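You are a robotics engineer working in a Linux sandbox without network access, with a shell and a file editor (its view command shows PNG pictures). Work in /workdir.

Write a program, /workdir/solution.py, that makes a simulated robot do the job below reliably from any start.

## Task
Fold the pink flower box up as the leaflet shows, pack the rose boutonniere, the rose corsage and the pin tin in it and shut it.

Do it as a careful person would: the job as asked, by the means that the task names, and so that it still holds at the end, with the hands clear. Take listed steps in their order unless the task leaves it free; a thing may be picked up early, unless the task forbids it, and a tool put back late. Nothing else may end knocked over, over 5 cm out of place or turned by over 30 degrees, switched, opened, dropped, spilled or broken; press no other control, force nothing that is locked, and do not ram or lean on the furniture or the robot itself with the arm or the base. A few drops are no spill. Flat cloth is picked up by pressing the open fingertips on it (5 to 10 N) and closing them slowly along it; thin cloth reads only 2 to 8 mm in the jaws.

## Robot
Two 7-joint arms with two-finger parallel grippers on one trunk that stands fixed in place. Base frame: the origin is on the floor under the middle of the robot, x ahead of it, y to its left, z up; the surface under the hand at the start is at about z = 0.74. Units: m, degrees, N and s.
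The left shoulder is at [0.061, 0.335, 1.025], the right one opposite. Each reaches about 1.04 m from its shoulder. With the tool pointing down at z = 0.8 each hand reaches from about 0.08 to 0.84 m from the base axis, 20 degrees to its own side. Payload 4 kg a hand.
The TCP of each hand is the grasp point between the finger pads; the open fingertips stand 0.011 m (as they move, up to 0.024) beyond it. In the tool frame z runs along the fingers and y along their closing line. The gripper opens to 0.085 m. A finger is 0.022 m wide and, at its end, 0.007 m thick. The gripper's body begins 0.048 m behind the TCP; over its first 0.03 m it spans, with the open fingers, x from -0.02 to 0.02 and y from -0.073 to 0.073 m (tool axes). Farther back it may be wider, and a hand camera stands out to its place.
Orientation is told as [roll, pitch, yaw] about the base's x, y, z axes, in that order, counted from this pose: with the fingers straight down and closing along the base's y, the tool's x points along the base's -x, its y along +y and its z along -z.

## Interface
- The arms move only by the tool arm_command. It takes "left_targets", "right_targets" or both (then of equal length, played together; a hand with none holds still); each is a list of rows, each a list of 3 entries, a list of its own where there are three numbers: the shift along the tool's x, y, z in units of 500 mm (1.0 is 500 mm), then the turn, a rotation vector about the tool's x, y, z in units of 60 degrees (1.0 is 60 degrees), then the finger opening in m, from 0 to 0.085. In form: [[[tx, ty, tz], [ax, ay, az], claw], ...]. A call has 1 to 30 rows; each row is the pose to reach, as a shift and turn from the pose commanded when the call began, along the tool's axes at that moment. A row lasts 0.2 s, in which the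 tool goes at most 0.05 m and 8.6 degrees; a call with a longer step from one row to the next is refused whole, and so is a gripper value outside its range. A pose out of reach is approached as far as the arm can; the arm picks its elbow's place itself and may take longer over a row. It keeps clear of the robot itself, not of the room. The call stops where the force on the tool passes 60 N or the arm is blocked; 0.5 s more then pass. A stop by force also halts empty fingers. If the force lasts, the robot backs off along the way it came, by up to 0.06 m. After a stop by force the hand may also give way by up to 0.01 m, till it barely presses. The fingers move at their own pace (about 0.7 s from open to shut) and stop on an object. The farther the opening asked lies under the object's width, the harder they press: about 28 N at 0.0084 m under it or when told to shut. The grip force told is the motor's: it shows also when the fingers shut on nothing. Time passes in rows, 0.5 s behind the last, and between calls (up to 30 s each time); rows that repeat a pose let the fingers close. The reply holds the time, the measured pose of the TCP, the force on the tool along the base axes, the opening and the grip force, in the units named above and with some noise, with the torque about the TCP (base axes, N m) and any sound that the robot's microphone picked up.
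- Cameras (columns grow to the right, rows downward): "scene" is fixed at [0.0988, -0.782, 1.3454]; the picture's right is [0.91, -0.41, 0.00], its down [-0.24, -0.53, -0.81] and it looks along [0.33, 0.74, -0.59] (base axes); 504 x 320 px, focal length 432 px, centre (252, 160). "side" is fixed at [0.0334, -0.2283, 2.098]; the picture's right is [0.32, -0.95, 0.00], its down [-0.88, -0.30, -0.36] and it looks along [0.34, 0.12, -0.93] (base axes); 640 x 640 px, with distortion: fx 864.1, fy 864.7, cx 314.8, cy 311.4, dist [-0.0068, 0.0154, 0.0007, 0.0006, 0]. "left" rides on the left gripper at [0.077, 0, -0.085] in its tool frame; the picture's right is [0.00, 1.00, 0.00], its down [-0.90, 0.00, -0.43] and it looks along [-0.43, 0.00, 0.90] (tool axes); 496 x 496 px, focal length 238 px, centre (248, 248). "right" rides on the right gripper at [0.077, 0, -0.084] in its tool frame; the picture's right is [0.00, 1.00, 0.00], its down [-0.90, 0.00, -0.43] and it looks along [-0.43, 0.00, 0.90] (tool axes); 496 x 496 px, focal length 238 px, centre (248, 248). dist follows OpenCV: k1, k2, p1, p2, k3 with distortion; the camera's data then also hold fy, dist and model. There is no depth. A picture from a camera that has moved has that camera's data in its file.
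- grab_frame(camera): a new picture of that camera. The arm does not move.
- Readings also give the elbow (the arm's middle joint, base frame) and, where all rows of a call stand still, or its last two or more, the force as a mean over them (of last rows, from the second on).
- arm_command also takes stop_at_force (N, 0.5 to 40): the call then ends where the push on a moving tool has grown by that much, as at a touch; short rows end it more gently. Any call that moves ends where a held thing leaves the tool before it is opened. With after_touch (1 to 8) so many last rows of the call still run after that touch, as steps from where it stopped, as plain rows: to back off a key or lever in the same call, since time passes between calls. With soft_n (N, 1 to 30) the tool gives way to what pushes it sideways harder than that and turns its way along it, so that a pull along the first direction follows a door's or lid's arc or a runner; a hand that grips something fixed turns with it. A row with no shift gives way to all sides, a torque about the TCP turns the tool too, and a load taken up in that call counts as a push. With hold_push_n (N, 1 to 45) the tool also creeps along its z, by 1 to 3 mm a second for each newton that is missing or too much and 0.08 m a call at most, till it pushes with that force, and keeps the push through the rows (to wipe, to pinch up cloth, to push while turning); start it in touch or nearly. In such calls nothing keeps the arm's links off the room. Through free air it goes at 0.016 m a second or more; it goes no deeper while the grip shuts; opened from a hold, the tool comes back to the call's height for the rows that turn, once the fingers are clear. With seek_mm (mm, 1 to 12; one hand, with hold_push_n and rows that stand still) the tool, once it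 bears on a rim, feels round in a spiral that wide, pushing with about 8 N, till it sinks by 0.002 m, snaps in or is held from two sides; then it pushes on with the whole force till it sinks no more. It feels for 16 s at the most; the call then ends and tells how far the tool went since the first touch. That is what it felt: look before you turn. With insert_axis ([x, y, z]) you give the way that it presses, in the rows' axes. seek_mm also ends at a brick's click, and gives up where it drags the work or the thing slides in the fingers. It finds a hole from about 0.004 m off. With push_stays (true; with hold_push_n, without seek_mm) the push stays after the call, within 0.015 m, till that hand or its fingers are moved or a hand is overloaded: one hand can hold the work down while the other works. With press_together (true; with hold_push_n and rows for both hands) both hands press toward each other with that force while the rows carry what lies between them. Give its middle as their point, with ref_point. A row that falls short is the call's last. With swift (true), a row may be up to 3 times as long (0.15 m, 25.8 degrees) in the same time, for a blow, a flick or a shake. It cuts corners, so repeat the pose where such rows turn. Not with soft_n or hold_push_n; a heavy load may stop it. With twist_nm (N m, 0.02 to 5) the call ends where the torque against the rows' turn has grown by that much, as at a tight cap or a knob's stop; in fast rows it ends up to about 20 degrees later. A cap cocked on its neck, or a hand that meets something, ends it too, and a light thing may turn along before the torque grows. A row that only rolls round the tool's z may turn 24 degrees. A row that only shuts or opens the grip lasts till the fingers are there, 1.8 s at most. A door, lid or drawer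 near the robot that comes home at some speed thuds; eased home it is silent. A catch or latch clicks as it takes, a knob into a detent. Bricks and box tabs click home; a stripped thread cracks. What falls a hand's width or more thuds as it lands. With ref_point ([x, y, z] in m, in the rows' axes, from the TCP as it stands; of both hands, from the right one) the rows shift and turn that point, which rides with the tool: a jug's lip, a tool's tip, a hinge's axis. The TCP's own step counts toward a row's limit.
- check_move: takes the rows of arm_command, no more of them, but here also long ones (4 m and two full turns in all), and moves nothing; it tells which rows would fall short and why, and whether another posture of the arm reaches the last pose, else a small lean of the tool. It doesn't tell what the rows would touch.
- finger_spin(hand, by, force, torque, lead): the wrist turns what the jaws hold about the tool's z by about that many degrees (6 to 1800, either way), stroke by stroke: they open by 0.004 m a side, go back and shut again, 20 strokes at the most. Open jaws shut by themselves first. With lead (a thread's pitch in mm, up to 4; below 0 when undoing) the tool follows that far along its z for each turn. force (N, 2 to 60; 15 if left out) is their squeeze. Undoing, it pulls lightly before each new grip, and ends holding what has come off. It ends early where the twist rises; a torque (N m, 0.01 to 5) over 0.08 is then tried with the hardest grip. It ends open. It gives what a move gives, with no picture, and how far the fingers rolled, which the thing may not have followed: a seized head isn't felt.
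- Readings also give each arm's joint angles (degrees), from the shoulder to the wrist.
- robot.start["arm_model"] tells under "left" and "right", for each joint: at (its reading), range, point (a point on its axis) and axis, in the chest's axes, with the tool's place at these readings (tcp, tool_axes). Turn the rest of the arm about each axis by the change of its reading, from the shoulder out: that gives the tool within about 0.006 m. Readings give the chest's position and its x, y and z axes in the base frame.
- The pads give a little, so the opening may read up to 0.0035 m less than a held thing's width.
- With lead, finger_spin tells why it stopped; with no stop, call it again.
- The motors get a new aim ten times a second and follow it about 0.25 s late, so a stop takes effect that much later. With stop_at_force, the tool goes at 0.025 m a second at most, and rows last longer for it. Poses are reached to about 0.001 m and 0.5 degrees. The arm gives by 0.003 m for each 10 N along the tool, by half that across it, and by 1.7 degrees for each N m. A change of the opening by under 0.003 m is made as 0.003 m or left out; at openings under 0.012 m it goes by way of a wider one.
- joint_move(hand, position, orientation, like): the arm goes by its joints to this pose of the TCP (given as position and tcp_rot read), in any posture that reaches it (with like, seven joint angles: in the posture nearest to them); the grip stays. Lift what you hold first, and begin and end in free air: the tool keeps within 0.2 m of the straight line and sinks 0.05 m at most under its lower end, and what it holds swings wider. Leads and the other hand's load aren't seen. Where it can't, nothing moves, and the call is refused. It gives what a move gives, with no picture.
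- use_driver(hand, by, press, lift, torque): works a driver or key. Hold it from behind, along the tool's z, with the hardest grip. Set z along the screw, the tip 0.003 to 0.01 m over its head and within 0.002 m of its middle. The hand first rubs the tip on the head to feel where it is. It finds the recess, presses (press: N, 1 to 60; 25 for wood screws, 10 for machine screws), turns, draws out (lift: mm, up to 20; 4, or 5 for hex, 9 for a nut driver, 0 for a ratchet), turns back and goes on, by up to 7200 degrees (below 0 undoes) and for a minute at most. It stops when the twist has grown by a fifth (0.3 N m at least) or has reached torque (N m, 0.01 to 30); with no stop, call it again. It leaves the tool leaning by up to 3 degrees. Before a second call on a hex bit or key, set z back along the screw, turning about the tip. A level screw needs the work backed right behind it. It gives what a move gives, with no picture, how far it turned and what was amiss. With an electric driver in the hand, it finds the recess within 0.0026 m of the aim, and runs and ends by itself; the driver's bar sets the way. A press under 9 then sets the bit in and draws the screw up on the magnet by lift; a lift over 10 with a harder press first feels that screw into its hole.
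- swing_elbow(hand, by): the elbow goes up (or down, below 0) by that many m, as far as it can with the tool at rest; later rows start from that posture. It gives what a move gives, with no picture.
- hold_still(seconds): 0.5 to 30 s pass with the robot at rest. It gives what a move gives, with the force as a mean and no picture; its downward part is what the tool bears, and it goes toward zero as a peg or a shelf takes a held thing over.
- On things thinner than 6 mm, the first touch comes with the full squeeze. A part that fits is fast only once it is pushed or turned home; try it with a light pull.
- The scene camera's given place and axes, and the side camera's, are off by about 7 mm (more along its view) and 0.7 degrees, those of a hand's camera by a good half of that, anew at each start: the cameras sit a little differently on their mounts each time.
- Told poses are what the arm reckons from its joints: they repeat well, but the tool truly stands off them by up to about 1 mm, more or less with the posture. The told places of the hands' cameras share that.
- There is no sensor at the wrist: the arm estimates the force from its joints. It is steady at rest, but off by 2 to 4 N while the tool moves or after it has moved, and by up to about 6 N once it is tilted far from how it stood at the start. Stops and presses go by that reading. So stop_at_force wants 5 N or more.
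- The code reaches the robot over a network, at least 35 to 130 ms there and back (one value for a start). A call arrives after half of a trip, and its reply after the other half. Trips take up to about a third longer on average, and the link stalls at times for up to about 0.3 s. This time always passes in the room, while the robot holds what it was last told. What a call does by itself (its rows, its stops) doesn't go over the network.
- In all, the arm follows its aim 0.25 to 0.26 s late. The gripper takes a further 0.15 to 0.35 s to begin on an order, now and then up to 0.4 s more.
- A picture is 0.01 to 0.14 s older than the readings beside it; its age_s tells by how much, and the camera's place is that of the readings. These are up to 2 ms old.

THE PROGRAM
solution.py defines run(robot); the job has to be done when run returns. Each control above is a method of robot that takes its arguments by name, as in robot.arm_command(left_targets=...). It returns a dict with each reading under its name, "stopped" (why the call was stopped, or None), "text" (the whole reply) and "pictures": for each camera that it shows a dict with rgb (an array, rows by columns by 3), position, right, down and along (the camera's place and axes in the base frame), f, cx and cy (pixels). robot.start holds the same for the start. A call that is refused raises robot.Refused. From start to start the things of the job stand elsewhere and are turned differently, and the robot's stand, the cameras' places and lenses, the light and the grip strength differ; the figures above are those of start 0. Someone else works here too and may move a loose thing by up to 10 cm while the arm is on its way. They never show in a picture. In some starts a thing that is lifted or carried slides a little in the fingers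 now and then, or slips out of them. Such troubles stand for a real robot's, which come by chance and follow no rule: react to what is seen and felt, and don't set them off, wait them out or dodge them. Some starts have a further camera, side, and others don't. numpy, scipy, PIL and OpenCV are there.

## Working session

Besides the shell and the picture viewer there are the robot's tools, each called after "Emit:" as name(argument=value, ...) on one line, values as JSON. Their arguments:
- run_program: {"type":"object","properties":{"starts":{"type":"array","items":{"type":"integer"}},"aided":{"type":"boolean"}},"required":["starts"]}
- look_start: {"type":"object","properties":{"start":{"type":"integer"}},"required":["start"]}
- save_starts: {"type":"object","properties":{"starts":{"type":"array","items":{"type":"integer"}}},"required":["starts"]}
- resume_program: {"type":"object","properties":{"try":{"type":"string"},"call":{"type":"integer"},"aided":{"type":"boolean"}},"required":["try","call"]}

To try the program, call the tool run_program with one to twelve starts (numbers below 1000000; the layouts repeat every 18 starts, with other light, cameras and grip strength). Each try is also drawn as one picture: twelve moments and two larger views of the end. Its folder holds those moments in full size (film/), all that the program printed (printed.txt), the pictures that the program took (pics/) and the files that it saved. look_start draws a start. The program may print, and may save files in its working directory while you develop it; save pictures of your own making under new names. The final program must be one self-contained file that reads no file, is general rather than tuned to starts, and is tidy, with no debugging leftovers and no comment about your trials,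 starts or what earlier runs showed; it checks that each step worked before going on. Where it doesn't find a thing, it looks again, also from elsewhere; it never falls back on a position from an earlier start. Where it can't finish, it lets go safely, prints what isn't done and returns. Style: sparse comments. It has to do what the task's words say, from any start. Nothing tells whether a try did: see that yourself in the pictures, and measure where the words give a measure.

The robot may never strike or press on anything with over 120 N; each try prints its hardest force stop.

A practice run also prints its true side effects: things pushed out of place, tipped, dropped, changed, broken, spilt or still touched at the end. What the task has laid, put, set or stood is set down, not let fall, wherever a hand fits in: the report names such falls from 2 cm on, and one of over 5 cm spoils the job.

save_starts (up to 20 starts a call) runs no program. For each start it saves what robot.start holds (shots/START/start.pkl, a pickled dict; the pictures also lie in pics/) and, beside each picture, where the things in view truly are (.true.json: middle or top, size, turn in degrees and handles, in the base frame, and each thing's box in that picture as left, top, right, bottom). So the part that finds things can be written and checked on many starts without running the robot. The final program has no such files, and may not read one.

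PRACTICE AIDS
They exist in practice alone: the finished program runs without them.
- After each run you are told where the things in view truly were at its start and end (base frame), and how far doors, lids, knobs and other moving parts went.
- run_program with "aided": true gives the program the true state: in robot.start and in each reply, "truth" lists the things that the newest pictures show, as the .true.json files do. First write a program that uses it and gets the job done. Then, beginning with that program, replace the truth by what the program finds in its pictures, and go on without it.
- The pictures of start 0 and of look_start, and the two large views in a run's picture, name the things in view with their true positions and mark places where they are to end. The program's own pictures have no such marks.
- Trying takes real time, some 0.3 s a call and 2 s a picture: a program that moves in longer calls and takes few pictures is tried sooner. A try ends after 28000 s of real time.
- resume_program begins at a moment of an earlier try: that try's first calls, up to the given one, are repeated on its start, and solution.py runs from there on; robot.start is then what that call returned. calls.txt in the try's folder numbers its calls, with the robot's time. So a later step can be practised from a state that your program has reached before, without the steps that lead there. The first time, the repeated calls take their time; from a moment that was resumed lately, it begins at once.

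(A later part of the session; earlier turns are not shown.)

```bash
cd /workdir && ls && cat build.sh && wc -l src/*.py && cat src/10_core.py
```

```text
build.sh
dev
old
pics
runs
shots
solution.py
src
start0
#!/bin/bash
# usage: [STOP=prefix] build.sh [run_dir call]   |   build.sh final
cd /workdir
if [ "$1" = final ]; then cat src/*.py > solution.py; else
if [ -n "$1" ]; then R="('$1', $2)"; else R=None; fi
{ cat src/*.py; echo; echo "RESUME = $R"; echo "STOP = '$STOP'"; echo "JUMP = '$JUMP'"; cat dev/harness.py; cat dev/patch.py 2>/dev/null; } > solution.py
fi
python3 -c "import ast;ast.parse(open('solution.py').read())"
  312 src/10_core.py
  257 src/20_see.py
   63 src/25_plan.py
  216 src/30_bench.py
  460 src/40_fold.py
 1308 total
"""Folds the pink mailer box as its leaflet shows, packs the flowers and the pin tin, and shuts it."""
import math
import re
from collections import namedtuple
from contextlib import suppress
from functools import partial

import cv2
import numpy as np
from scipy.optimize import least_squares
from scipy.spatial.transform import Rotation as Rot

HANDS = ("left", "right")
DOWN = np.diag([-1.0, 1.0, -1.0])
AHEAD, ALONG, UP = np.eye(3)
OPEN = 0.085
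TABLE = 0.74
FOLDED, STRETCHED = 0.268, 0.715  # the usable distances from shoulder to wrist
WRIST = 0.31  # from wrist to TCP

# The blank's measures and the fingertip's thickness, in mm.
CARD = 3.0
HALF_X, HALF_Y = 86.5, 81.6
WALL, WING, FLAP = 58.4, 51.0, 49.0
EAR_Y, LID_Y, FLAP_Y, WING_X = 78.3, 139.8, 292.7, 82.1
FINGER = 7.0

# How a thing looks from above: pink or pale, at which height, its area and its spread, and the least area of leaves round it.
Look = namedtuple("Look", "pink height area spread leaves")
# An item's looks (as it is laid out, and tumbled), how the jaws take it (turn: from across it) and its row in the tray; in mm.
# Jaws asked to shut a millimetre under its width would crush the boutonniere's hard stem, so they feel their way in.
Item = namedtuple("Item", "name looks round from_tail turn width approach closings grip_at row")
ITEMS = (Item("rose boutonniere", (Look(False, 9, (600, 1900), (3.5, 9.8), 0), Look(False, 9, (250, 900), (3, 9.8), 0)),
              False, 20, 0, 11.5, 36, np.r_[16:12:-0.6, 11.8:8:-0.3], 1, 2),
         Item("rose corsage", (Look(True, 20, (800, 2500), (5, 12), 0), Look(False, 26, (900, 2200), (8, 13), 200)),
              False, 0, 90, 50.6, 72, (43.5,), 10.5, -38),
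         Item("pin tin", (Look(False, 12, (1500, 3600), (11, 15), 0),),
              True, 0, 90, 50, 72, (44,), 5, 48))
STANDING = 56  # a boutonniere that looks shorter stands on its head


class Trouble(Exception):
    pass


class OutOfReach(Trouble):
    pass


def sin(deg):
    return math.sin(math.radians(deg))


def cos(deg):
    return math.cos(math.radians(deg))


def wrap(deg):
    return (deg + 180) % 360 - 180


def bearing(v):
    return math.degrees(math.atan2(v[1], v[0]))


def unit(v):
    v = np.asarray(v, float)
    return v / np.linalg.norm(v)


def rot(axis, deg):
    return Rot.from_rotvec(unit(axis) * math.radians(deg)).as_matrix()


def from_rpy(rpy):
    return Rot.from_euler("xyz", rpy, degrees=True).as_matrix() @ DOWN


def to_rpy(R):
    return Rot.from_matrix(R @ DOWN).as_euler("xyz", degrees=True)


def aim(along, camera):
    """Tool axes with the fingers pointing along one direction and the camera standing out toward another."""
    z = unit(along)
    x = unit(camera - z * (z @ camera))
    return np.column_stack([x, np.cross(z, x), z])


def tip_length(gap):
    """How far the fingertips stand beyond the TCP."""
    return math.sqrt(0.05715 ** 2 - (gap / 2 - 0.0052) ** 2) - 0.0328


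def clearance(p, R, gap, points):
    """How far a gripper that is open by so many mm, and its camera, keep from these points, in mm."""
    x, y, z = ((points - p) @ R * 1000).T
    h = tip_length(gap / 1000) * 1000 - z
    wide = np.interp(h, (0, 30, 45, 58, 88), np.maximum(gap / 2 + np.array([FINGER, 14, 32, 35, 33]), (0, 0, 0, 0, 62)))
    thick = np.interp(h, (0, 40, 45, 75, 85), (11, 13, 20, 20, 45))
    return min(np.max([abs(y) - wide, abs(x) - thick, -h], 0).min(), np.max([abs(y) - 25, abs(x - 70) - 30, 80 - h], 0).min())


def other(hand):
    return HANDS[hand == "left"]


class Chain:
    """An arm's kinematics, from the model that the robot tells."""

    def __init__(self, start, hand):
        model = start["arm_model"][hand]
        C, c = np.array(start["chest axes"]).T, np.array(start["chest position"])
        self.at = np.array(model["at"], float)
        self.limit = np.array(model["range"], float)
        self.point = np.array(model["point"]) @ C.T + c
        self.axis = np.array([unit(C @ a) for a in model["axis"]])
        self.tcp = C @ np.array(model["tcp"]) + c
        self.R = from_rpy(start[hand + "_tcp_rot"])
        self.side = 1 if hand == "left" else -1
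        self.shoulder = self.point[1]

    def forward(self, q):
        turns = Rot.from_rotvec(self.axis * np.radians(q - self.at)[:, None]).as_matrix()
        R, t = np.eye(3), np.zeros(3)
        points, axes = np.empty((7, 3)), np.empty((7, 3))
        for i in range(7):
            points[i], axes[i] = R @ self.point[i] + t, R @ self.axis[i]
            t = t + R @ (self.point[i] - turns[i] @ self.point[i])
            R = R @ turns[i]
        return R @ self.tcp + t, R @ self.R, points, axes

    def solve(self, p, R, seed, swivel=0.0):
        q = np.array(seed, float)
        for _ in range(60):
            fp, fR, points, axes = self.forward(q)
            e = np.r_[p - fp, 0.3 * Rot.from_matrix(R @ fR.T).as_rotvec()]
            J = np.vstack([np.cross(axes, fp - points).T, 0.3 * axes.T])
            inverse = J.T @ np.linalg.inv(J @ J.T + 1e-4 * np.eye(6))
            d = inverse @ e + (np.eye(7) - inverse @ J)[:, 2] * math.radians(swivel - q[2]) * 0.5
            if np.linalg.norm(e) < 3e-4 and np.abs(d).max() < 3e-3:
                break
            q += np.degrees(d * min(1, 0.5 / np.abs(d).max()))
        return q, float(np.linalg.norm(e))

    def wrist(self, p, R):
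        return p - WRIST * R[:, 2] - self.shoulder

    def strain(self, p, R):
        """How far a pose lies beyond the arm's reach, or (below 0) too near its shoulder."""
        extent = np.linalg.norm(self.wrist(p, R))
        return extent - np.clip(extent, FOLDED, STRETCHED)

    def roll(self, p, R):
        """How far the camera is turned from pointing away from the shoulder; the last joint ends near 180."""
        return wrap(bearing(R[:, 0]) - bearing(self.wrist(p, R)))

    def within(self, p, R):
        """The nearest place at the same height that is in reach."""
        for _ in range(3):
            p = p - self.strain(p, R) * unit(self.wrist(p, R) * (1, 1, 0))
        return p

    def posture(self, p, R):
        """Elbow-up joint angles for a pose, or None."""
        for swivel in (0, -25, 25):
            for roll in (90, -90):
                q, e = self.solve(p, R, [-self.side * bearing(self.wrist(p, R)), 25, swivel, 85, 0, 70, roll], swivel)
                q = wrap(q)
                if e < 2e-3 and np.all(q > self.limit[:, 0] + 3) and np.all(q < self.limit[:, 1] - 3):
                    return q
        return None


class Arms:
    """Moves both hands through poses (position, axes, opening) given in the base frame."""

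    def __init__(self, robot):
        self.robot = robot
        self.last = robot.start
        self.chain = {h: Chain(robot.start, h) for h in HANDS}
        self.cmd = {h: self.pose(h) for h in HANDS}
        self.claw = {h: min(OPEN, self.gap(h)) for h in HANDS}
        self.clicks = 0
        self.carrier = None

    def pose(self, hand):
        return np.array(self.last[hand + "_position"], float), from_rpy(self.last[hand + "_tcp_rot"])

    def gap(self, hand):
        return self.last[hand + "_finger_gap"]

    def squeeze(self, hand):
        return np.mean([self.robot.hold_still(seconds=0.5)[hand + "_grasp_force"] for _ in range(4)])

    def carries(self):
        return self.carrier and self.squeeze(self.carrier) > 0.4

    def force(self, hand):
        return np.array(self.last[hand + "_wrist_force"], float)

    def joints(self, hand):
        return np.array(self.last[hand + "_joint angles"], float)

    def twisted(self, hand):
        """Whether the wrist has flipped over or a joint is near its end."""
        q, (low, high) = self.joints(hand), self.chain[hand].limit.T
        return q[5] < 0 or np.minimum(q - low, high - q).min() < 3

    def _steps(self, hand, way, step, turn):
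        (p, R), claw, poses = self.cmd[hand], self.claw[hand], []
        for q, S, c in way:
            spin = Rot.from_matrix(R.T @ S).as_rotvec()
            n = max(1, math.ceil(max(np.linalg.norm(q - p) / step, math.degrees(np.linalg.norm(spin)) / turn) - 1e-6))
            poses += [(p + (q - p) * k, R @ Rot.from_rotvec(spin * k).as_matrix(), claw + (c - claw) * k)
                      for k in np.arange(1, n + 1) / n]
            p, R, claw = q, S, c
        return poses

    def _rows(self, hand, poses):
        p, R = self.cmd[hand]
        return [[(R.T @ (q - p) / 0.5).tolist(), (Rot.from_matrix(R.T @ S).as_rotvec() / math.radians(60)).tolist(),
                 float(np.clip(c, 0, OPEN))] for q, S, c in poses]

    def move(self, ways, step=0.03, turn=7.0, rest=0, touch=False, **options):
        """Any stop raises Trouble, but for the touch that is asked for and for card that springs from the fingers."""
        paths = {h: self._steps(h, way, step, turn) for h, way in ways.items()}
        n = max(map(len, paths.values())) + rest
        for path in paths.values():
            path += [path[-1]] * (n - len(path))
        done = 0
        while done < n:
            end = done + (n - done) // math.ceil((n - done) / 30)
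            self.last = self.robot.arm_command(**{h + "_targets": self._rows(h, path[done:end]) for h, path in paths.items()}, **options)
            self.clicks += self.last["text"].count("click")
            for h, path in paths.items():
                q, S, self.claw[h] = path[end - 1]
                self.cmd[h] = q, S
            stop = self.last["stopped"]
            if not stop and "out of reach" in self.last["text"]:
                self.cmd.update({h: self.pose(h) for h in paths})
                raise OutOfReach("a place is out of reach")
            if stop:
                aims, self.cmd = self.cmd, {h: self.pose(h) for h in HANDS}
                if touch and "force on the tool changed" in stop:
                    return
                if "held thing" not in stop or self.carrier and not self.carries():
                    raise Trouble(stop)
                # A stop slackens both hands, so the one that presses the card down has to be aimed anew.
                paths = {h: paths.get(h) or [(*aims[h], self.claw[h])] * n for h in HANDS}
                end = min(done + int(re.search(r"row (\d+)", stop)[1]), n - 1)
            done = end

    def travel(self, hand, p, R):
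        """Goes round the shoulder to a pose, rolling the wrist the way that its range allows."""
        chain, ends, tilts = self.chain[hand], [], []
        for q, S in (self.cmd[hand], (p, R)):
            wrist = chain.wrist(q, S)
            ends.append([np.linalg.norm(wrist[:2]), bearing(wrist), q[2], chain.roll(q, S)])
            tilts.append(rot(UP, -bearing(S[:, 0])) @ S)
        change, tilt = np.subtract(ends[1], ends[0]), Rot.from_matrix(tilts[0].T @ tilts[1]).as_rotvec()
        rows = max(np.linalg.norm(p - self.cmd[hand][0]) / 0.035, abs(change[1] + change[3]) / 7, 1)
        way = []
        for k in np.linspace(0, 1, math.ceil(rows) + 1)[1:]:
            radius, side, z, roll = ends[0] + change * k
            S = rot(UP, side + roll) @ tilts[0] @ Rot.from_rotvec(tilt * k).as_matrix()
            x, y, _ = chain.shoulder + radius * np.array([cos(side), sin(side), 0]) + WRIST * S[:, 2]
            way.append((np.array([x, y, z]), S, self.claw[hand]))
        self.move({hand: way}, step=0.045, turn=8.4, rest=1)

    def lift(self, hand, z):
        p, R = self.cmd[hand]
        self.move({hand: [(self.chain[hand].within(np.array([p[0], p[1], z]), R), R, self.claw[hand])]})

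    def shift(self, hand, by, step=0.03, rest=0):
        p, R = self.cmd[hand]
        self.move({hand: [(p + by, R, self.claw[hand])]}, step, rest=rest)

    def grip(self, hand, gap):
        self.claw[hand] = gap
        self.move({hand: [(*self.cmd[hand], gap)]}, rest=5)

    def swing(self, hand, p, R):
        """Goes to a pose in free air by the joints, into an elbow-up posture."""
        like = self.chain[hand].posture(p, R)
        if like is None:
            raise OutOfReach("a place is out of reach")
        self.last = self.robot.joint_move(hand=hand, position=p.tolist(), orientation=to_rpy(R).tolist(), like=like.tolist())
        self.cmd[hand] = self.pose(hand) if self.last["stopped"] else (p, R)


class Frame:
    """The box's axes, in mm: origin under the middle of its floor, Y toward the lid, X across, away from the robot."""

    def __init__(self, origin, heading):
        self.origin = np.array(origin, float)
        self.heading = wrap(heading)
        Y = np.array([cos(heading), sin(heading), 0.0])
        self.M = np.column_stack([np.cross(Y, UP) * np.sign(Y[1]), Y, UP])

    def point(self, P):
        return self.origin + np.asarray(P, float) @ self.M.T / 1000

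    def local(self, p):
        return (np.asarray(p, float) - self.origin) @ self.M * 1000

    def pose(self, tip, along, camera, gap=0.0):
        R = aim(self.M @ along, self.M @ camera)
        return self.point(tip) - R[:, 2] * tip_length(gap), R, gap

    def toward(self, goal, slide, turn):
        return Frame(self.origin + (goal.origin - self.origin) * slide, self.heading + wrap(goal.heading - self.heading) * turn)
```

```bash
cd /workdir && cat src/40_fold.py
```

```text
TRIES = 4


class Job(Bench):
    def steps(self):
        steps = [("finding the blank", self.find_blank), ("laying the blank within reach", self.lay_blank)]
        steps += [("folding a side up", partial(self.fold_side, s)) for s in (-1, 1)]
        steps += [("folding an ear in", partial(self.fold_ear, s, e)) for e in (-1, 1) for s in (1, -1)]
        steps += [("raising the front wall", self.raise_front), ("locking the front wall", self.lock_front)]
        steps += [("creasing the back wall", self.tip_tray)]
        steps += [("folding a lid wing", partial(self.fold_wing, s)) for s in (-1, 1)]
        steps += [("folding the lid flap", self.fold_flap), ("standing the box on its floor", self.lower_tray)]
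        steps += [("packing the " + item.name, partial(self.pack, item)) for item in ITEMS]
        return steps + [("shutting the lid", self.shut)]

    def attempt(self, name, step):
        self.coming = None
        for self.tried in range(TRIES):
            try:
                if self.tried:
                    self.withdraw()
                    if any(self.arms.twisted(hand) for hand in HANDS):
                        self.survey(go=self.arms.swing)
                    if self.ground:
                        self.find_box()
                step()
                return True
            except (Trouble, self.arms.robot.Refused) as trouble:
                print("Trouble in %s: %s" % (name, trouble))
        return False

    def find_blank(self):
        """Finds the blank, and from its outline how the hands' cameras sit on their mounts."""
        A = self.arms
        self.box = None
        for hand in HANDS:
            A.lift(hand, HIGH)
        views = self.survey(LOOKOUTS[1], A.swing) + self.find_box()
        x, y, _ = self.box.point((0, 70, 0))
        for hand in HANDS:
            home, side = A.cmd[hand], A.chain[hand].side
            A.travel(hand, np.array([min(x, 0.58) - 0.04, side * max(side * y, -0.05), TABLE + 0.24]), aim([sin(10), 0, -cos(10)], AHEAD))
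            views.append(self.look(hand))
            A.travel(hand, *home)
        for hand in HANDS:
            self.ready(hand)
        views += self.look_both()
        self.box, _, found = fit_box(views, self.box, {}, mounts=self.mounts)
        if found < 0.9:
            raise Trouble("the pictures of the blank don't agree")
        self.ground = Ground(views, self.box)

    def lay_blank(self):
        """Slides the blank, caught between fingertips in two of its notches, to where the hands can work on it."""
        A, F, B = self.arms, self.front, self.back

        def notch(hand, box, z):
            return self.finger(F, (93, -152, z), box=box) if hand == F else box.pose((-119, 148, z), -UP, AHEAD)

        def cage(box, z):
            return {hand: [notch(hand, box, z)] for hand in HANDS}

        def drawn(hand, way):
            """The fingertips rest on the table, but for where they pass onto it over its edge."""
            x = np.array([notch(hand, box, 0)[0][0] for box in way]) - self.ground.edge
            climbs = (x > -0.03) & (x < 0) & (np.gradient(x) > 0)
            return [notch(hand, box, 0.7 if climb else -2) for box, climb in zip(way, climbs)]

        def plan():
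            return plan_slide(self.ground, self.box, [A.chain[F].shoulder, A.chain[B].shoulder])

        for _ in range(3):
            if not plan():
                return
            for hand in HANDS:
                p, R, _ = notch(hand, self.box, 200)
                A.travel(hand, A.chain[hand].within(p, R), R)
            A.move(cage(self.box, 90), rest=1)
            self.locate(self.look_both())
            way = [self.box] * 3 + plan()
            A.move(cage(self.box, 30))
            A.move(cage(self.box, 1), rest=1, stop_at_force=9)
            A.move({hand: drawn(hand, way) for hand in HANDS}, rest=1)
            self.box = way[-1]
            A.move(cage(self.box, 60))
            self.ready(F)
            self.ready(B)
            self.locate(self.look_both())

    def fold_panel(self, hand, name, width, lift_at, bend_at, angle):
        """Lifts a flat panel by friction on its edge, gets under it and bends it far enough for the crease to set."""
        A, e = self.arms, self.end(hand)
        out, hinge = np.array([*PANELS[name][1], 0.0]), PANELS[name][2]

        def at(d, z, place, lean=0.0):
            tip = out * (d + FINGER) + UP * z
            if out[0]:
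                return self.finger(hand, tip + ALONG * place, lean)
            return self.box.pose(tip, [0, -e * sin(lean), -cos(lean)], AHEAD)

        def bent(a, clear=0.0):
            r = 0.7 * width
            return at(hinge + 2 + r * cos(a) + 1.5 * sin(a) + clear, 1.5 + r * sin(a) - 1.5 * cos(a), bend_at, 20)

        self.clear_brink(out * (hinge + width) + ALONG * lift_at)
        self.land(hand, lambda z: at(hinge + width + 5, z, lift_at + e * max(0, z - 40) / 2))
        if self.tip(hand)[2] < -2.5 and self.push_edge(hand, -out, 6, 13) and self.tip(hand) @ out > hinge + width + FINGER:
            self.nudge(hand, out * 6)  # too low: that was the table's edge or the thick of the finger
            self.nudge(hand, -UP * (self.tip(hand, True)[2] + 1))
        if self.push_edge(hand, -out, 14, 13):
            real, cmd = self.tip(hand), self.tip(hand, True)
            give, hinge = (real - cmd) @ out, min(real @ out - FINGER - width, hinge - 1)
            low = min(cmd[2], real[2]) - 11 * np.linalg.norm(A.cmd[hand][1][:2, 2])
            A.move({hand: [at(hinge + (width - give) * cos(a) + 1.5 * sin(a), low + (width - 0.7 * give) * sin(a), lift_at) for a in range(5, 56, 5)]})
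            A.move({hand: [at(hinge + width - 5, 42, lift_at), at(hinge + width + 14, 30, bend_at, 20)]}, step=0.015)
        A.move({hand: [at(hinge + width + 10, 6, bend_at, 20)]}, step=0.015)
        A.move({hand: [at(hinge + 5 + width * cos(a), max(6, width * sin(a) - 17), bend_at, 20) for a in range(25, 86, 5)]})
        A.move({hand: [bent(a) for a in np.linspace(95, angle, 6)]}, step=0.008, turn=4)
        A.robot.hold_still(seconds=7)
        A.move({hand: [bent((angle + 90) / 2), bent(90), bent(80, 22)]}, step=0.01)

    def fold_side(self, s):
        """Folds a side so far that it stands quite upright afterward; its ears bend outward meanwhile."""
        self.hold(self.back, 5, (-6 * s, 0, 30))
        self.fold_panel(self.front, ("side", s), WALL, 0, -45, 167)
        self.confirm(self.front, {("side", s): 92, ("ear", s, -1): -40, ("ear", s, 1): -40}, {("side", s): 30})

    def fold_ear(self, s, e):
        A, hand = self.arms, self.front if e < 0 else self.back
        self.hold(other(hand), -5 * e, (0, 0, 18))

        def at(a, r, face, out=0.0):
            x = HALF_X + 3 - r * sin(a) + (1.5 + out) * cos(a) + FINGER * face
            y = EAR_Y + r * cos(a) + (1.5 + out) * sin(a) + 11 * cos(20)
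            return self.finger(hand, np.array([s * x, e * y, 27]), 20)

        way = [at(a, 40, 1) for a in range(0, 91, 10)] + [at(a, r, -1) for a, r in zip(np.linspace(100, 145, 6), np.linspace(30, 47, 6))]
        A.move({hand: [self.finger(hand, np.array([s * 143, e * 96, z]), 20) for z in (120, 27)]})
        A.move({hand: way}, step=0.008)
        A.robot.hold_still(seconds=6)
        A.move({hand: [at(125, 49, -1), at(105, 50, -1), at(85, 50, -1, 12)]}, step=0.012)
        self.confirm(hand, {("ear", s, e): 83}, {("ear", s, e): -30})

    def raise_front(self):
        """Creases the front wall and its two inner panels by sweeping them over the box's floor."""
        A, F, at = self.arms, self.front, self.lengthwise
        self.hold(self.back, 35, (0, 4, 25))
        self.angles = {"front": 0, "inner": 0, **self.angles}
        self.land(F, lambda z: at(-207, z))
        if self.push_edge(F, ALONG, 10, 13):
            real, cmd = self.tip(F), self.tip(F, True)
            reach = -HALF_Y - cmd[1] - FINGER
            A.move({F: [at(-HALF_Y - (reach - a / 4) * cos(a), min(cmd[2], real[2]) + reach * sin(a)) for a in (3, 6, 10, 15, 20, 24, 28)]}, rest=10)
            A.move({F: [at(-198, 36), at(-214, 25), at(-211, 2)]}, step=0.01, rest=2)
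            self.tare(F)
            self.push_edge(F, ALONG, 6, 20)
            A.move({F: [at(-192, 20), at(-174, 43)]}, step=0.008, rest=10)
            A.move({F: [at(-216, 30, 10)]}, step=0.01)
        A.move({F: [at(-216, 4, 10)]}, step=0.01, rest=1)
        for point in (-203, 4, 10), (-194, 20, 18), (-178, 41, 25), (-154, 61, 25), (-126, 78, 28), (-97, 86, 35), (-68, 82, 25), (-49, 63, 10):
            A.move({F: [at(*point)]}, step=0.008, turn=4)
        A.robot.hold_still(seconds=5)
        A.move({F: [at(-68, 85, 25), at(-105, 100, 35), at(-160, 100, 45)]}, step=0.015)
        self.confirm(F, {"front": 42, "top": 46, "inner": 15}, {"front": 10, "top": 10, "inner": 0})

    def lock_front(self):
        """Rolls the inner wall down over the ears with the open jaws and pinches its tabs into their slots."""
        A, F = self.arms, self.front
        self.hold(self.back, 35, (0, 4, 25))
        A.clicks = 0
        A.move({F: [self.lengthwise(-160, 180, 20), self.lengthwise(-170, 130, 45)]})
        try:
            for way in ([(-170, 50, 60, 40)], [(-150, 42, 60, 40), (-84, 45, 60, 40)], [(-84, 40, 48, 40), (-84, 36, 37, 40), (-84, 32, 28, 40), (-84, 27, 17, 40)],
                        [(-84, 20, 8, 36)], [(-84, 12, 0, 30)], [(-84, 10, 0, 21)], [(-84, 11, 0, 12)], [(-84, 12, 0, 0)]):
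                A.move({F: [self.astride(*point) for point in way]}, step=0.008, turn=4, rest=3)
            for lean in (4, 8):
                if A.gap(F) > 0.012:
                    A.move({F: [self.astride(-87, 13, lean, 0), self.astride(-84, 12, 0, 0)]}, step=0.002, turn=2, rest=3)
            A.move({F: [self.astride(-84, 12, 0, 12), self.astride(-88, 12, 0, 30)]}, step=0.008, rest=3)
        except Trouble:
            A.grip(F, 0.06)
            raise
        self.rise(F, 90)
        A.grip(F, 0)
        A.move({F: [self.finger(F, (0, -78, z)) for z in (90, 66)]}, rest=2)
        self.tare(F)
        self.nudge(F, (0, 0, -6))
        for newtons in (12, 22):
            if A.clicks < 2:
                self.bear(F, (0, 0, newtons))
        if A.clicks < 2 and not (self.force(F)[2] > 15 and self.tip(F)[2] < 63):
            raise Trouble("the tabs haven't gone home")
        square = dict.fromkeys(["front", ("side", -1), ("side", 1), ("ear", -1, -1), ("ear", 1, -1)], 90)
        self.confirm(F, {**square, "top": 80, "inner": 100}, {"front": 45, "top": 46, "inner": 35})

    def tip_tray(self):
        """Creases the back wall by tipping the tray over onto the lid; it stays tipped, and the lid lies flat."""
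        if self.angles.get("tipped"):
            return
        A, F = self.arms, self.front
        self.coming = {"back": 38, "tipped": True}
        self.hold(self.back, 255, (0, 4, 28))

        def arc(a, out=0):
            r, z = 2 * HALF_Y - 1.5 + out, 48.5
            return self.lead(F, HALF_Y - r * cos(a) + z * sin(a), 1.5 + r * sin(a) + z * cos(a), max(0, 35 - a / 2))

        A.move({F: [self.lead(F, -95, 90, 35), arc(0, 10)]}, rest=1)
        A.move({F: [arc(0)]}, step=0.004, rest=2)
        A.move({F: [arc(a) for a in np.arange(3, 91, 3)]})
        A.robot.hold_still(seconds=6)
        A.move({F: [arc(a) for a in range(85, 44, -5)] + [arc(42, 25)]})
        self.confirm(F, self.coming, {"back": 12})

    def fold_wing(self, s):
        hand = self.front if s < 0 else self.back
        e = self.end(hand)
        self.hold(other(hand), 232.5 - 22.5 * e, (-6 * s, 0, 30))
        self.fold_panel(hand, ("wing", s), WING, 232.5 - 17.5 * e, 232.5 + 22.5 * e, 156)
        self.confirm(hand, {("wing", s): 90}, {("wing", s): 30})

    def fold_flap(self):
        self.hold(self.front, 210, (0, -6, 30))
        self.fold_panel(self.back, "flap", FLAP, 0, 0, 116)
        self.confirm(self.back, {"flap": 64}, {"flap": 0})

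    def lower_tray(self):
        """Takes the lid up by its flap, so that the tray comes down on its floor again."""
        if not self.angles["tipped"]:
            return
        A, B = self.arms, self.back
        self.coming = {"tipped": False}
        self.hands_off()
        self.locate(self.survey())

        def flap(turn, gap, r=24):
            y, z, a = FLAP_Y - HALF_Y + r * cos(64), r * sin(64), 64 + turn
            return self.box.pose((0, HALF_Y + y * cos(turn) - z * sin(turn), 1.5 + y * sin(turn) + z * cos(turn)), [0, -cos(a), -sin(a)], AHEAD, gap)

        A.travel(B, *flap(0, 0, 130)[:2])
        A.grip(B, 0.03)
        A.move({B: [flap(0, 0.03)]}, step=0.015)
        try:
            A.grip(B, 0)
            A.move({B: [flap(turn, 0) for turn in np.linspace(2.5, 50, 20)]}, rest=1)
        finally:
            A.grip(B, 0.03)
        A.move({B: [flap(50, 0.03, 100)]})
        box, angles, found = self.fit(self.survey(), self.box, {**self.angles, **self.coming})
        if found < 0.6:
            raise Trouble("the tray doesn't stand on its floor")
        self.box, self.angles = box, angles

    def nearest(self, views, item, place):
        """The item's sighting next to a place, or None; after a mishap it may have tumbled."""
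        for look in item.looks if self.tried else item.looks[:1]:
            found = [seen for view in views for seen in spot_items(view, self.box, self.angles, item, look) if seen.spot[0] > self.ground.edge + 0.01]
            if found:
                return min(found, key=lambda seen: np.linalg.norm(seen.spot - place))
        return None

    def find_item(self, item):
        for lookout in LOOKOUTS:
            views = self.survey(lookout)
            self.locate(views)
            seen = self.nearest(views, item, self.box.origin)
            if seen:
                return seen
        raise Trouble("the %s isn't to be seen" % item.name)

    def in_tray(self, spot):
        return np.abs(self.box.local(spot)).max() < HALF_X

    def obstacles(self):
        """Points on the standing parts of the box and on what is packed."""
        points = [FLOOR[::5, ::5][self.packed[::5, ::5] > 0]]
        for corners in slabs(self.angles).values():
            face = corners[len(corners) // 2:]
            rim = np.vstack([np.linspace(a, b, int(np.linalg.norm(b - a) / 8) + 2) for a, b in zip(face, np.roll(face, 1, 0))])
            points += [rim + (face.mean(0) - rim) * k for k in (0, 0.3, 0.6)]
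        points = np.vstack(points)
        return self.box.point(points[points[:, 2] > 10])

    def grasp(self, hand, item, seen):
        """The best pose for gripping an item: in reach, clear of the box, and as upright as may be."""
        chain, points, spot, options = self.arms.chain[hand], self.obstacles(), seen.spot, []
        height = (spot[2] - TABLE) * 1000 - (CARD if self.in_tray(spot) else 0)
        for turn in range(item.turn, 360, 30 if item.round else 180):
            camera = rot(UP, turn) @ (self.box.M[:, 0] if item.round else seen.axis)
            cramped = max(0, 30 - self.ground.room(spot + 0.09 * camera))
            for lean, toward in [(0, 0)] + [(lean, toward) for lean in range(6, 31, 6) for toward in range(0, 360, 45)]:
                R = aim(rot(UP, toward) @ camera * sin(lean) - UP * cos(lean), camera)
                low = max(item.grip_at, 1 + (item.width / 2 + FINGER) * abs(R[2, 1]) + 11 * abs(R[2, 0]))
                p = spot + R[:, 2] * ((height - low) / cos(lean) / 1000 - tip_length(item.width / 1000))
                faults = 3 * max(0, 5 - clearance(p, R, item.approach, points)) + 5000 * abs(chain.strain(p, R)) + cramped / 2
                roll = abs(chain.roll(p, R))
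                options.append((faults + roll / 30 + max(0, roll - 150) + lean / 3 + 40 * abs(R[2, 1]), p, R))
        return min(options, key=lambda option: option[0])[1:]

    def close_on(self, hand, item):
        for gap in item.closings:
            self.arms.grip(hand, gap / 1000)
            if self.arms.squeeze(hand) > 1.1:
                return True
            self.arms.grip(hand, (gap + 4) / 1000)
        return False

    def look_into_tray(self, hand, item):
        R = aim(-UP, self.arms.cmd[hand][1][:, 0])
        self.arms.travel(hand, self.arms.chain[hand].within(self.box.origin - 0.06 * R[:, 0] + 0.15 * UP, R), R)
        return newly_covered(self.look(hand), self.box, item, self.packed)

    def come_near(self, item):
        """Brings a hand over an item, which after a mishap may lie in the tray; gives the hand and what it sees."""
        A = self.arms
        marks = self.look_into_tray(self.front, item) if self.tried else None
        if marks is not None:
            return self.front, sighting(item, self.box.point(FLOOR[marks > 0]))
        seen = self.find_item(item)
        hand = HANDS[int(seen.spot[1] < 0)]
        p, R = self.grasp(hand, item, seen)
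        A.travel(hand, A.chain[hand].within(p - 0.22 * R[:, 2], R), R)
        for _ in range(5):
            A.travel(hand, A.chain[hand].within(p - 0.11 * R[:, 2] - 0.03 * R[:, 0], R), R)
            aimed, seen = (p, R), self.nearest([self.look(hand)], item, seen.spot)
            if not seen:
                break
            p, R = self.grasp(hand, item, seen)
            if np.linalg.norm(p - aimed[0]) < 0.015 and R[:, 0] @ aimed[1][:, 0] > cos(35) or item.from_tail and seen.length < STANDING:
                return hand, seen
        raise Trouble("the %s isn't where it was" % item.name)

    def lay_down(self, hand, spot):
        """Tips a flower that stands on its head over: toward the tray's middle or, on the table, away from the near edge."""
        A, foot = self.arms, np.array([spot[0], spot[1], TABLE])
        way = unit(self.box.origin - foot + 0.005 * AHEAD) if self.in_tray(spot) else AHEAD
        R = min((aim(-UP, np.cross(way, UP) * s) for s in (-1, 1)), key=lambda R: abs(A.chain[hand].roll(foot, R)))
        A.travel(hand, foot - 0.02 * way + 0.13 * UP, R)
        A.move({hand: [(foot + d * way + 0.059 * UP, R, 0) for d in (-0.02, 0.015)]}, touch=True, stop_at_force=6)
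        self.rise(hand, 150)

    def pick(self, item):
        A = self.arms
        hand, seen = self.come_near(item)
        if item.from_tail and seen.length < STANDING:
            self.lay_down(hand, seen.spot)
            hand, seen = self.come_near(item)
        p, R = self.grasp(hand, item, seen)
        A.claw[hand] = item.approach / 1000
        A.travel(hand, A.chain[hand].within(p - 0.11 * R[:, 2], R), R)
        A.move({hand: [(A.chain[hand].within(p - 0.07 * R[:, 2], R), R, A.claw[hand])]})
        for near in A.chain[hand].within(p - 0.035 * R[:, 2], R), p:
            A.move({hand: [(near, R, A.claw[hand])]}, rest=1, stop_at_force=9)
            if self.look(hand).bare(seen.cover) > 0.4:
                raise Trouble("the %s has been moved" % item.name)
        if not self.close_on(hand, item):
            A.grip(hand, item.approach / 1000)
            raise Trouble("the %s isn't rightly in the jaws" % item.name)
        A.carrier, self.tilted = hand, np.linalg.norm(R[2, :2])

    def pack(self, item):
        A = self.arms
        if not A.carries():
            A.carrier = None
            marks = self.look_into_tray(self.front, item) if self.tried == TRIES - 1 else None
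            if marks is not None:
                print("The %s stays in the tray as it fell." % item.name)
                self.packed |= marks
                return self.rise(self.front, 215)
            self.pick(item)
        hand, chain = A.carrier, A.chain[A.carrier]
        x, y, _ = FLOOR[self.packed > 0].T
        row = min([item.row] + [each.row for each in ITEMS], key=lambda row: np.sum((abs(x) < 30) & (abs(y - row) < 15)) // 300)

        def over(z):
            poses = [self.box.pose((0, row, z), -UP, rot(UP, item.turn + turn) @ AHEAD, item.width / 1000)[:2] for turn in (0, 180)]
            return (*min(poses, key=lambda pose: abs(chain.roll(*pose))), A.claw[hand])

        height, low = 90 if self.tip(hand)[1] < 70 else 215, CARD + item.grip_at + 1.5 + 30 * self.tilted
        self.rise(hand, 40)
        self.rise(hand, height)
        if self.tip(hand)[0] > 120:  # round the leaflet
            self.nudge(hand, (120 - self.tip(hand)[0], 0, 0), step=0.03)
        A.travel(hand, *over(height)[:2])
        A.move({hand: [over(90)]}, rest=1)
        self.locate([self.look(other(hand))])
        A.move({hand: [over(80), over(60)]})
        A.move({hand: [over(low)]}, rest=1, touch=True, stop_at_force=7)
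        if not A.carries():
            raise Trouble("the %s has slipped out" % item.name)
        if self.tip(hand)[2] > low + 15:
            raise Trouble("the %s has met something on its way down" % item.name)
        A.grip(hand, (item.width + 10) / 1000)
        A.carrier = None
        self.rise(hand, 110)
        marks = self.look_into_tray(hand, item)
        if marks is None:
            raise Trouble("the %s isn't in the tray" % item.name)
        self.rise(hand, 215)
        self.packed |= marks

    def shut(self):
        """One hand folds the lid over while the other stops the box, tucks the flap in and presses the lid down."""
        A, F, B = self.arms, self.front, self.back
        self.coming = {"back": 80, "lid": 60}
        self.locate(self.survey())
        self.ready(F)
        self.ready(B)

        def on_lid(wall, slope, r, lean, clear=0.0):
            y, z, off = HALF_Y + (LID_Y - HALF_Y) * cos(wall), 1.5 + (LID_Y - HALF_Y) * sin(wall), 1.5 + clear
            return self.lead(B, y + r * cos(slope) + off * sin(slope), z + r * sin(slope) - off * cos(slope), lean)

        A.move({B: [self.lead(B, 300, 200, 30), self.lead(B, 290, 125, 58), on_lid(39, 39, 120, 58, 14)]})
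        A.move({F: [self.lead(F, *point) for point in ((-150, 130, 40), (-120, 48, 40), (-95, 48, 40), (-84, 48, 40))]}, step=0.02, rest=2)
        A.move({B: [on_lid(*point) for point in ((55, 58, 110, 55), (68, 76, 60, 50), (80, 92, 38, 50), (88, 112, 36, 45), (89, 130, 36, 35),
                                                 (89, 140, 38, 25), (89, 150, 44, 18), (89, 158, 50, 12))]}, step=0.008, turn=4, rest=1, stop_at_force=15)
        A.move({F: [self.lead(F, y, z, 20) for y, z in ((-125, 60), (-125, 125), (-100, 120))]}, step=0.015)
        for y, z in (-80, 106), (-56, 94):
            A.move({F: [self.lead(F, y, z, 20)]}, step=0.006, rest=1)
        A.move({F: [self.lead(F, y, z, 20) for y, z in np.linspace((-56, 94), (-68, 71), 10)],
                B: [on_lid(89, slope, 50, 12) for slope in np.linspace(158, 172, 10)]}, rest=2)
        A.move({F: [self.lead(F, *point) for point in ((-90, 74, 20), (-90, 120, 10), (-60, 120, 3))]}, step=0.012, rest=1)
        self.tare(F)
        A.move({F: [self.lead(F, -60, 63, 3)]}, step=0.006, rest=2)
        down = self.tip(F)[2] < 65 and self.force(F)[2] < 8
        if down:
            self.nudge(F, (0, 0, -4))
            A.robot.hold_still(seconds=10)
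        self.rise(F, 200)
        self.rise(B, 200)
        views = self.survey()
        box, angles, found = self.fit(views, self.box, {**self.angles, "back": 88, "lid": 91, "flap": 89})
        card, seen = sum(view.shows_out(box, angles, {"back": 86, "lid": 75, "flap": 50}) for view in views)
        if not down or found < 0.6 or card >= 0.3 * seen:
            raise Trouble("the lid hasn't stayed shut")

    def let_go(self):
        A = self.arms
        try:
            if self.arms.carrier:
                p, R = A.cmd[self.arms.carrier]
                A.move({self.arms.carrier: [(np.array([p[0], p[1], TABLE + 0.026]), R, A.claw[self.arms.carrier])]}, touch=True, stop_at_force=7)
                A.grip(self.arms.carrier, min(OPEN, A.gap(self.arms.carrier) + 0.012))
            self.withdraw()
        except (Trouble, A.robot.Refused) as trouble:
            print("Trouble in letting go:", trouble)


def run(robot):
    job = Job(robot)
    steps = job.steps()
    for n, (name, step) in enumerate(steps):
        if not job.attempt(name, step):
            job.let_go()
            print("Not done: " + ", ".join(dict.fromkeys(name for name, _ in steps[n:])))
            return
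    print("The box is folded, packed and shut.")
```

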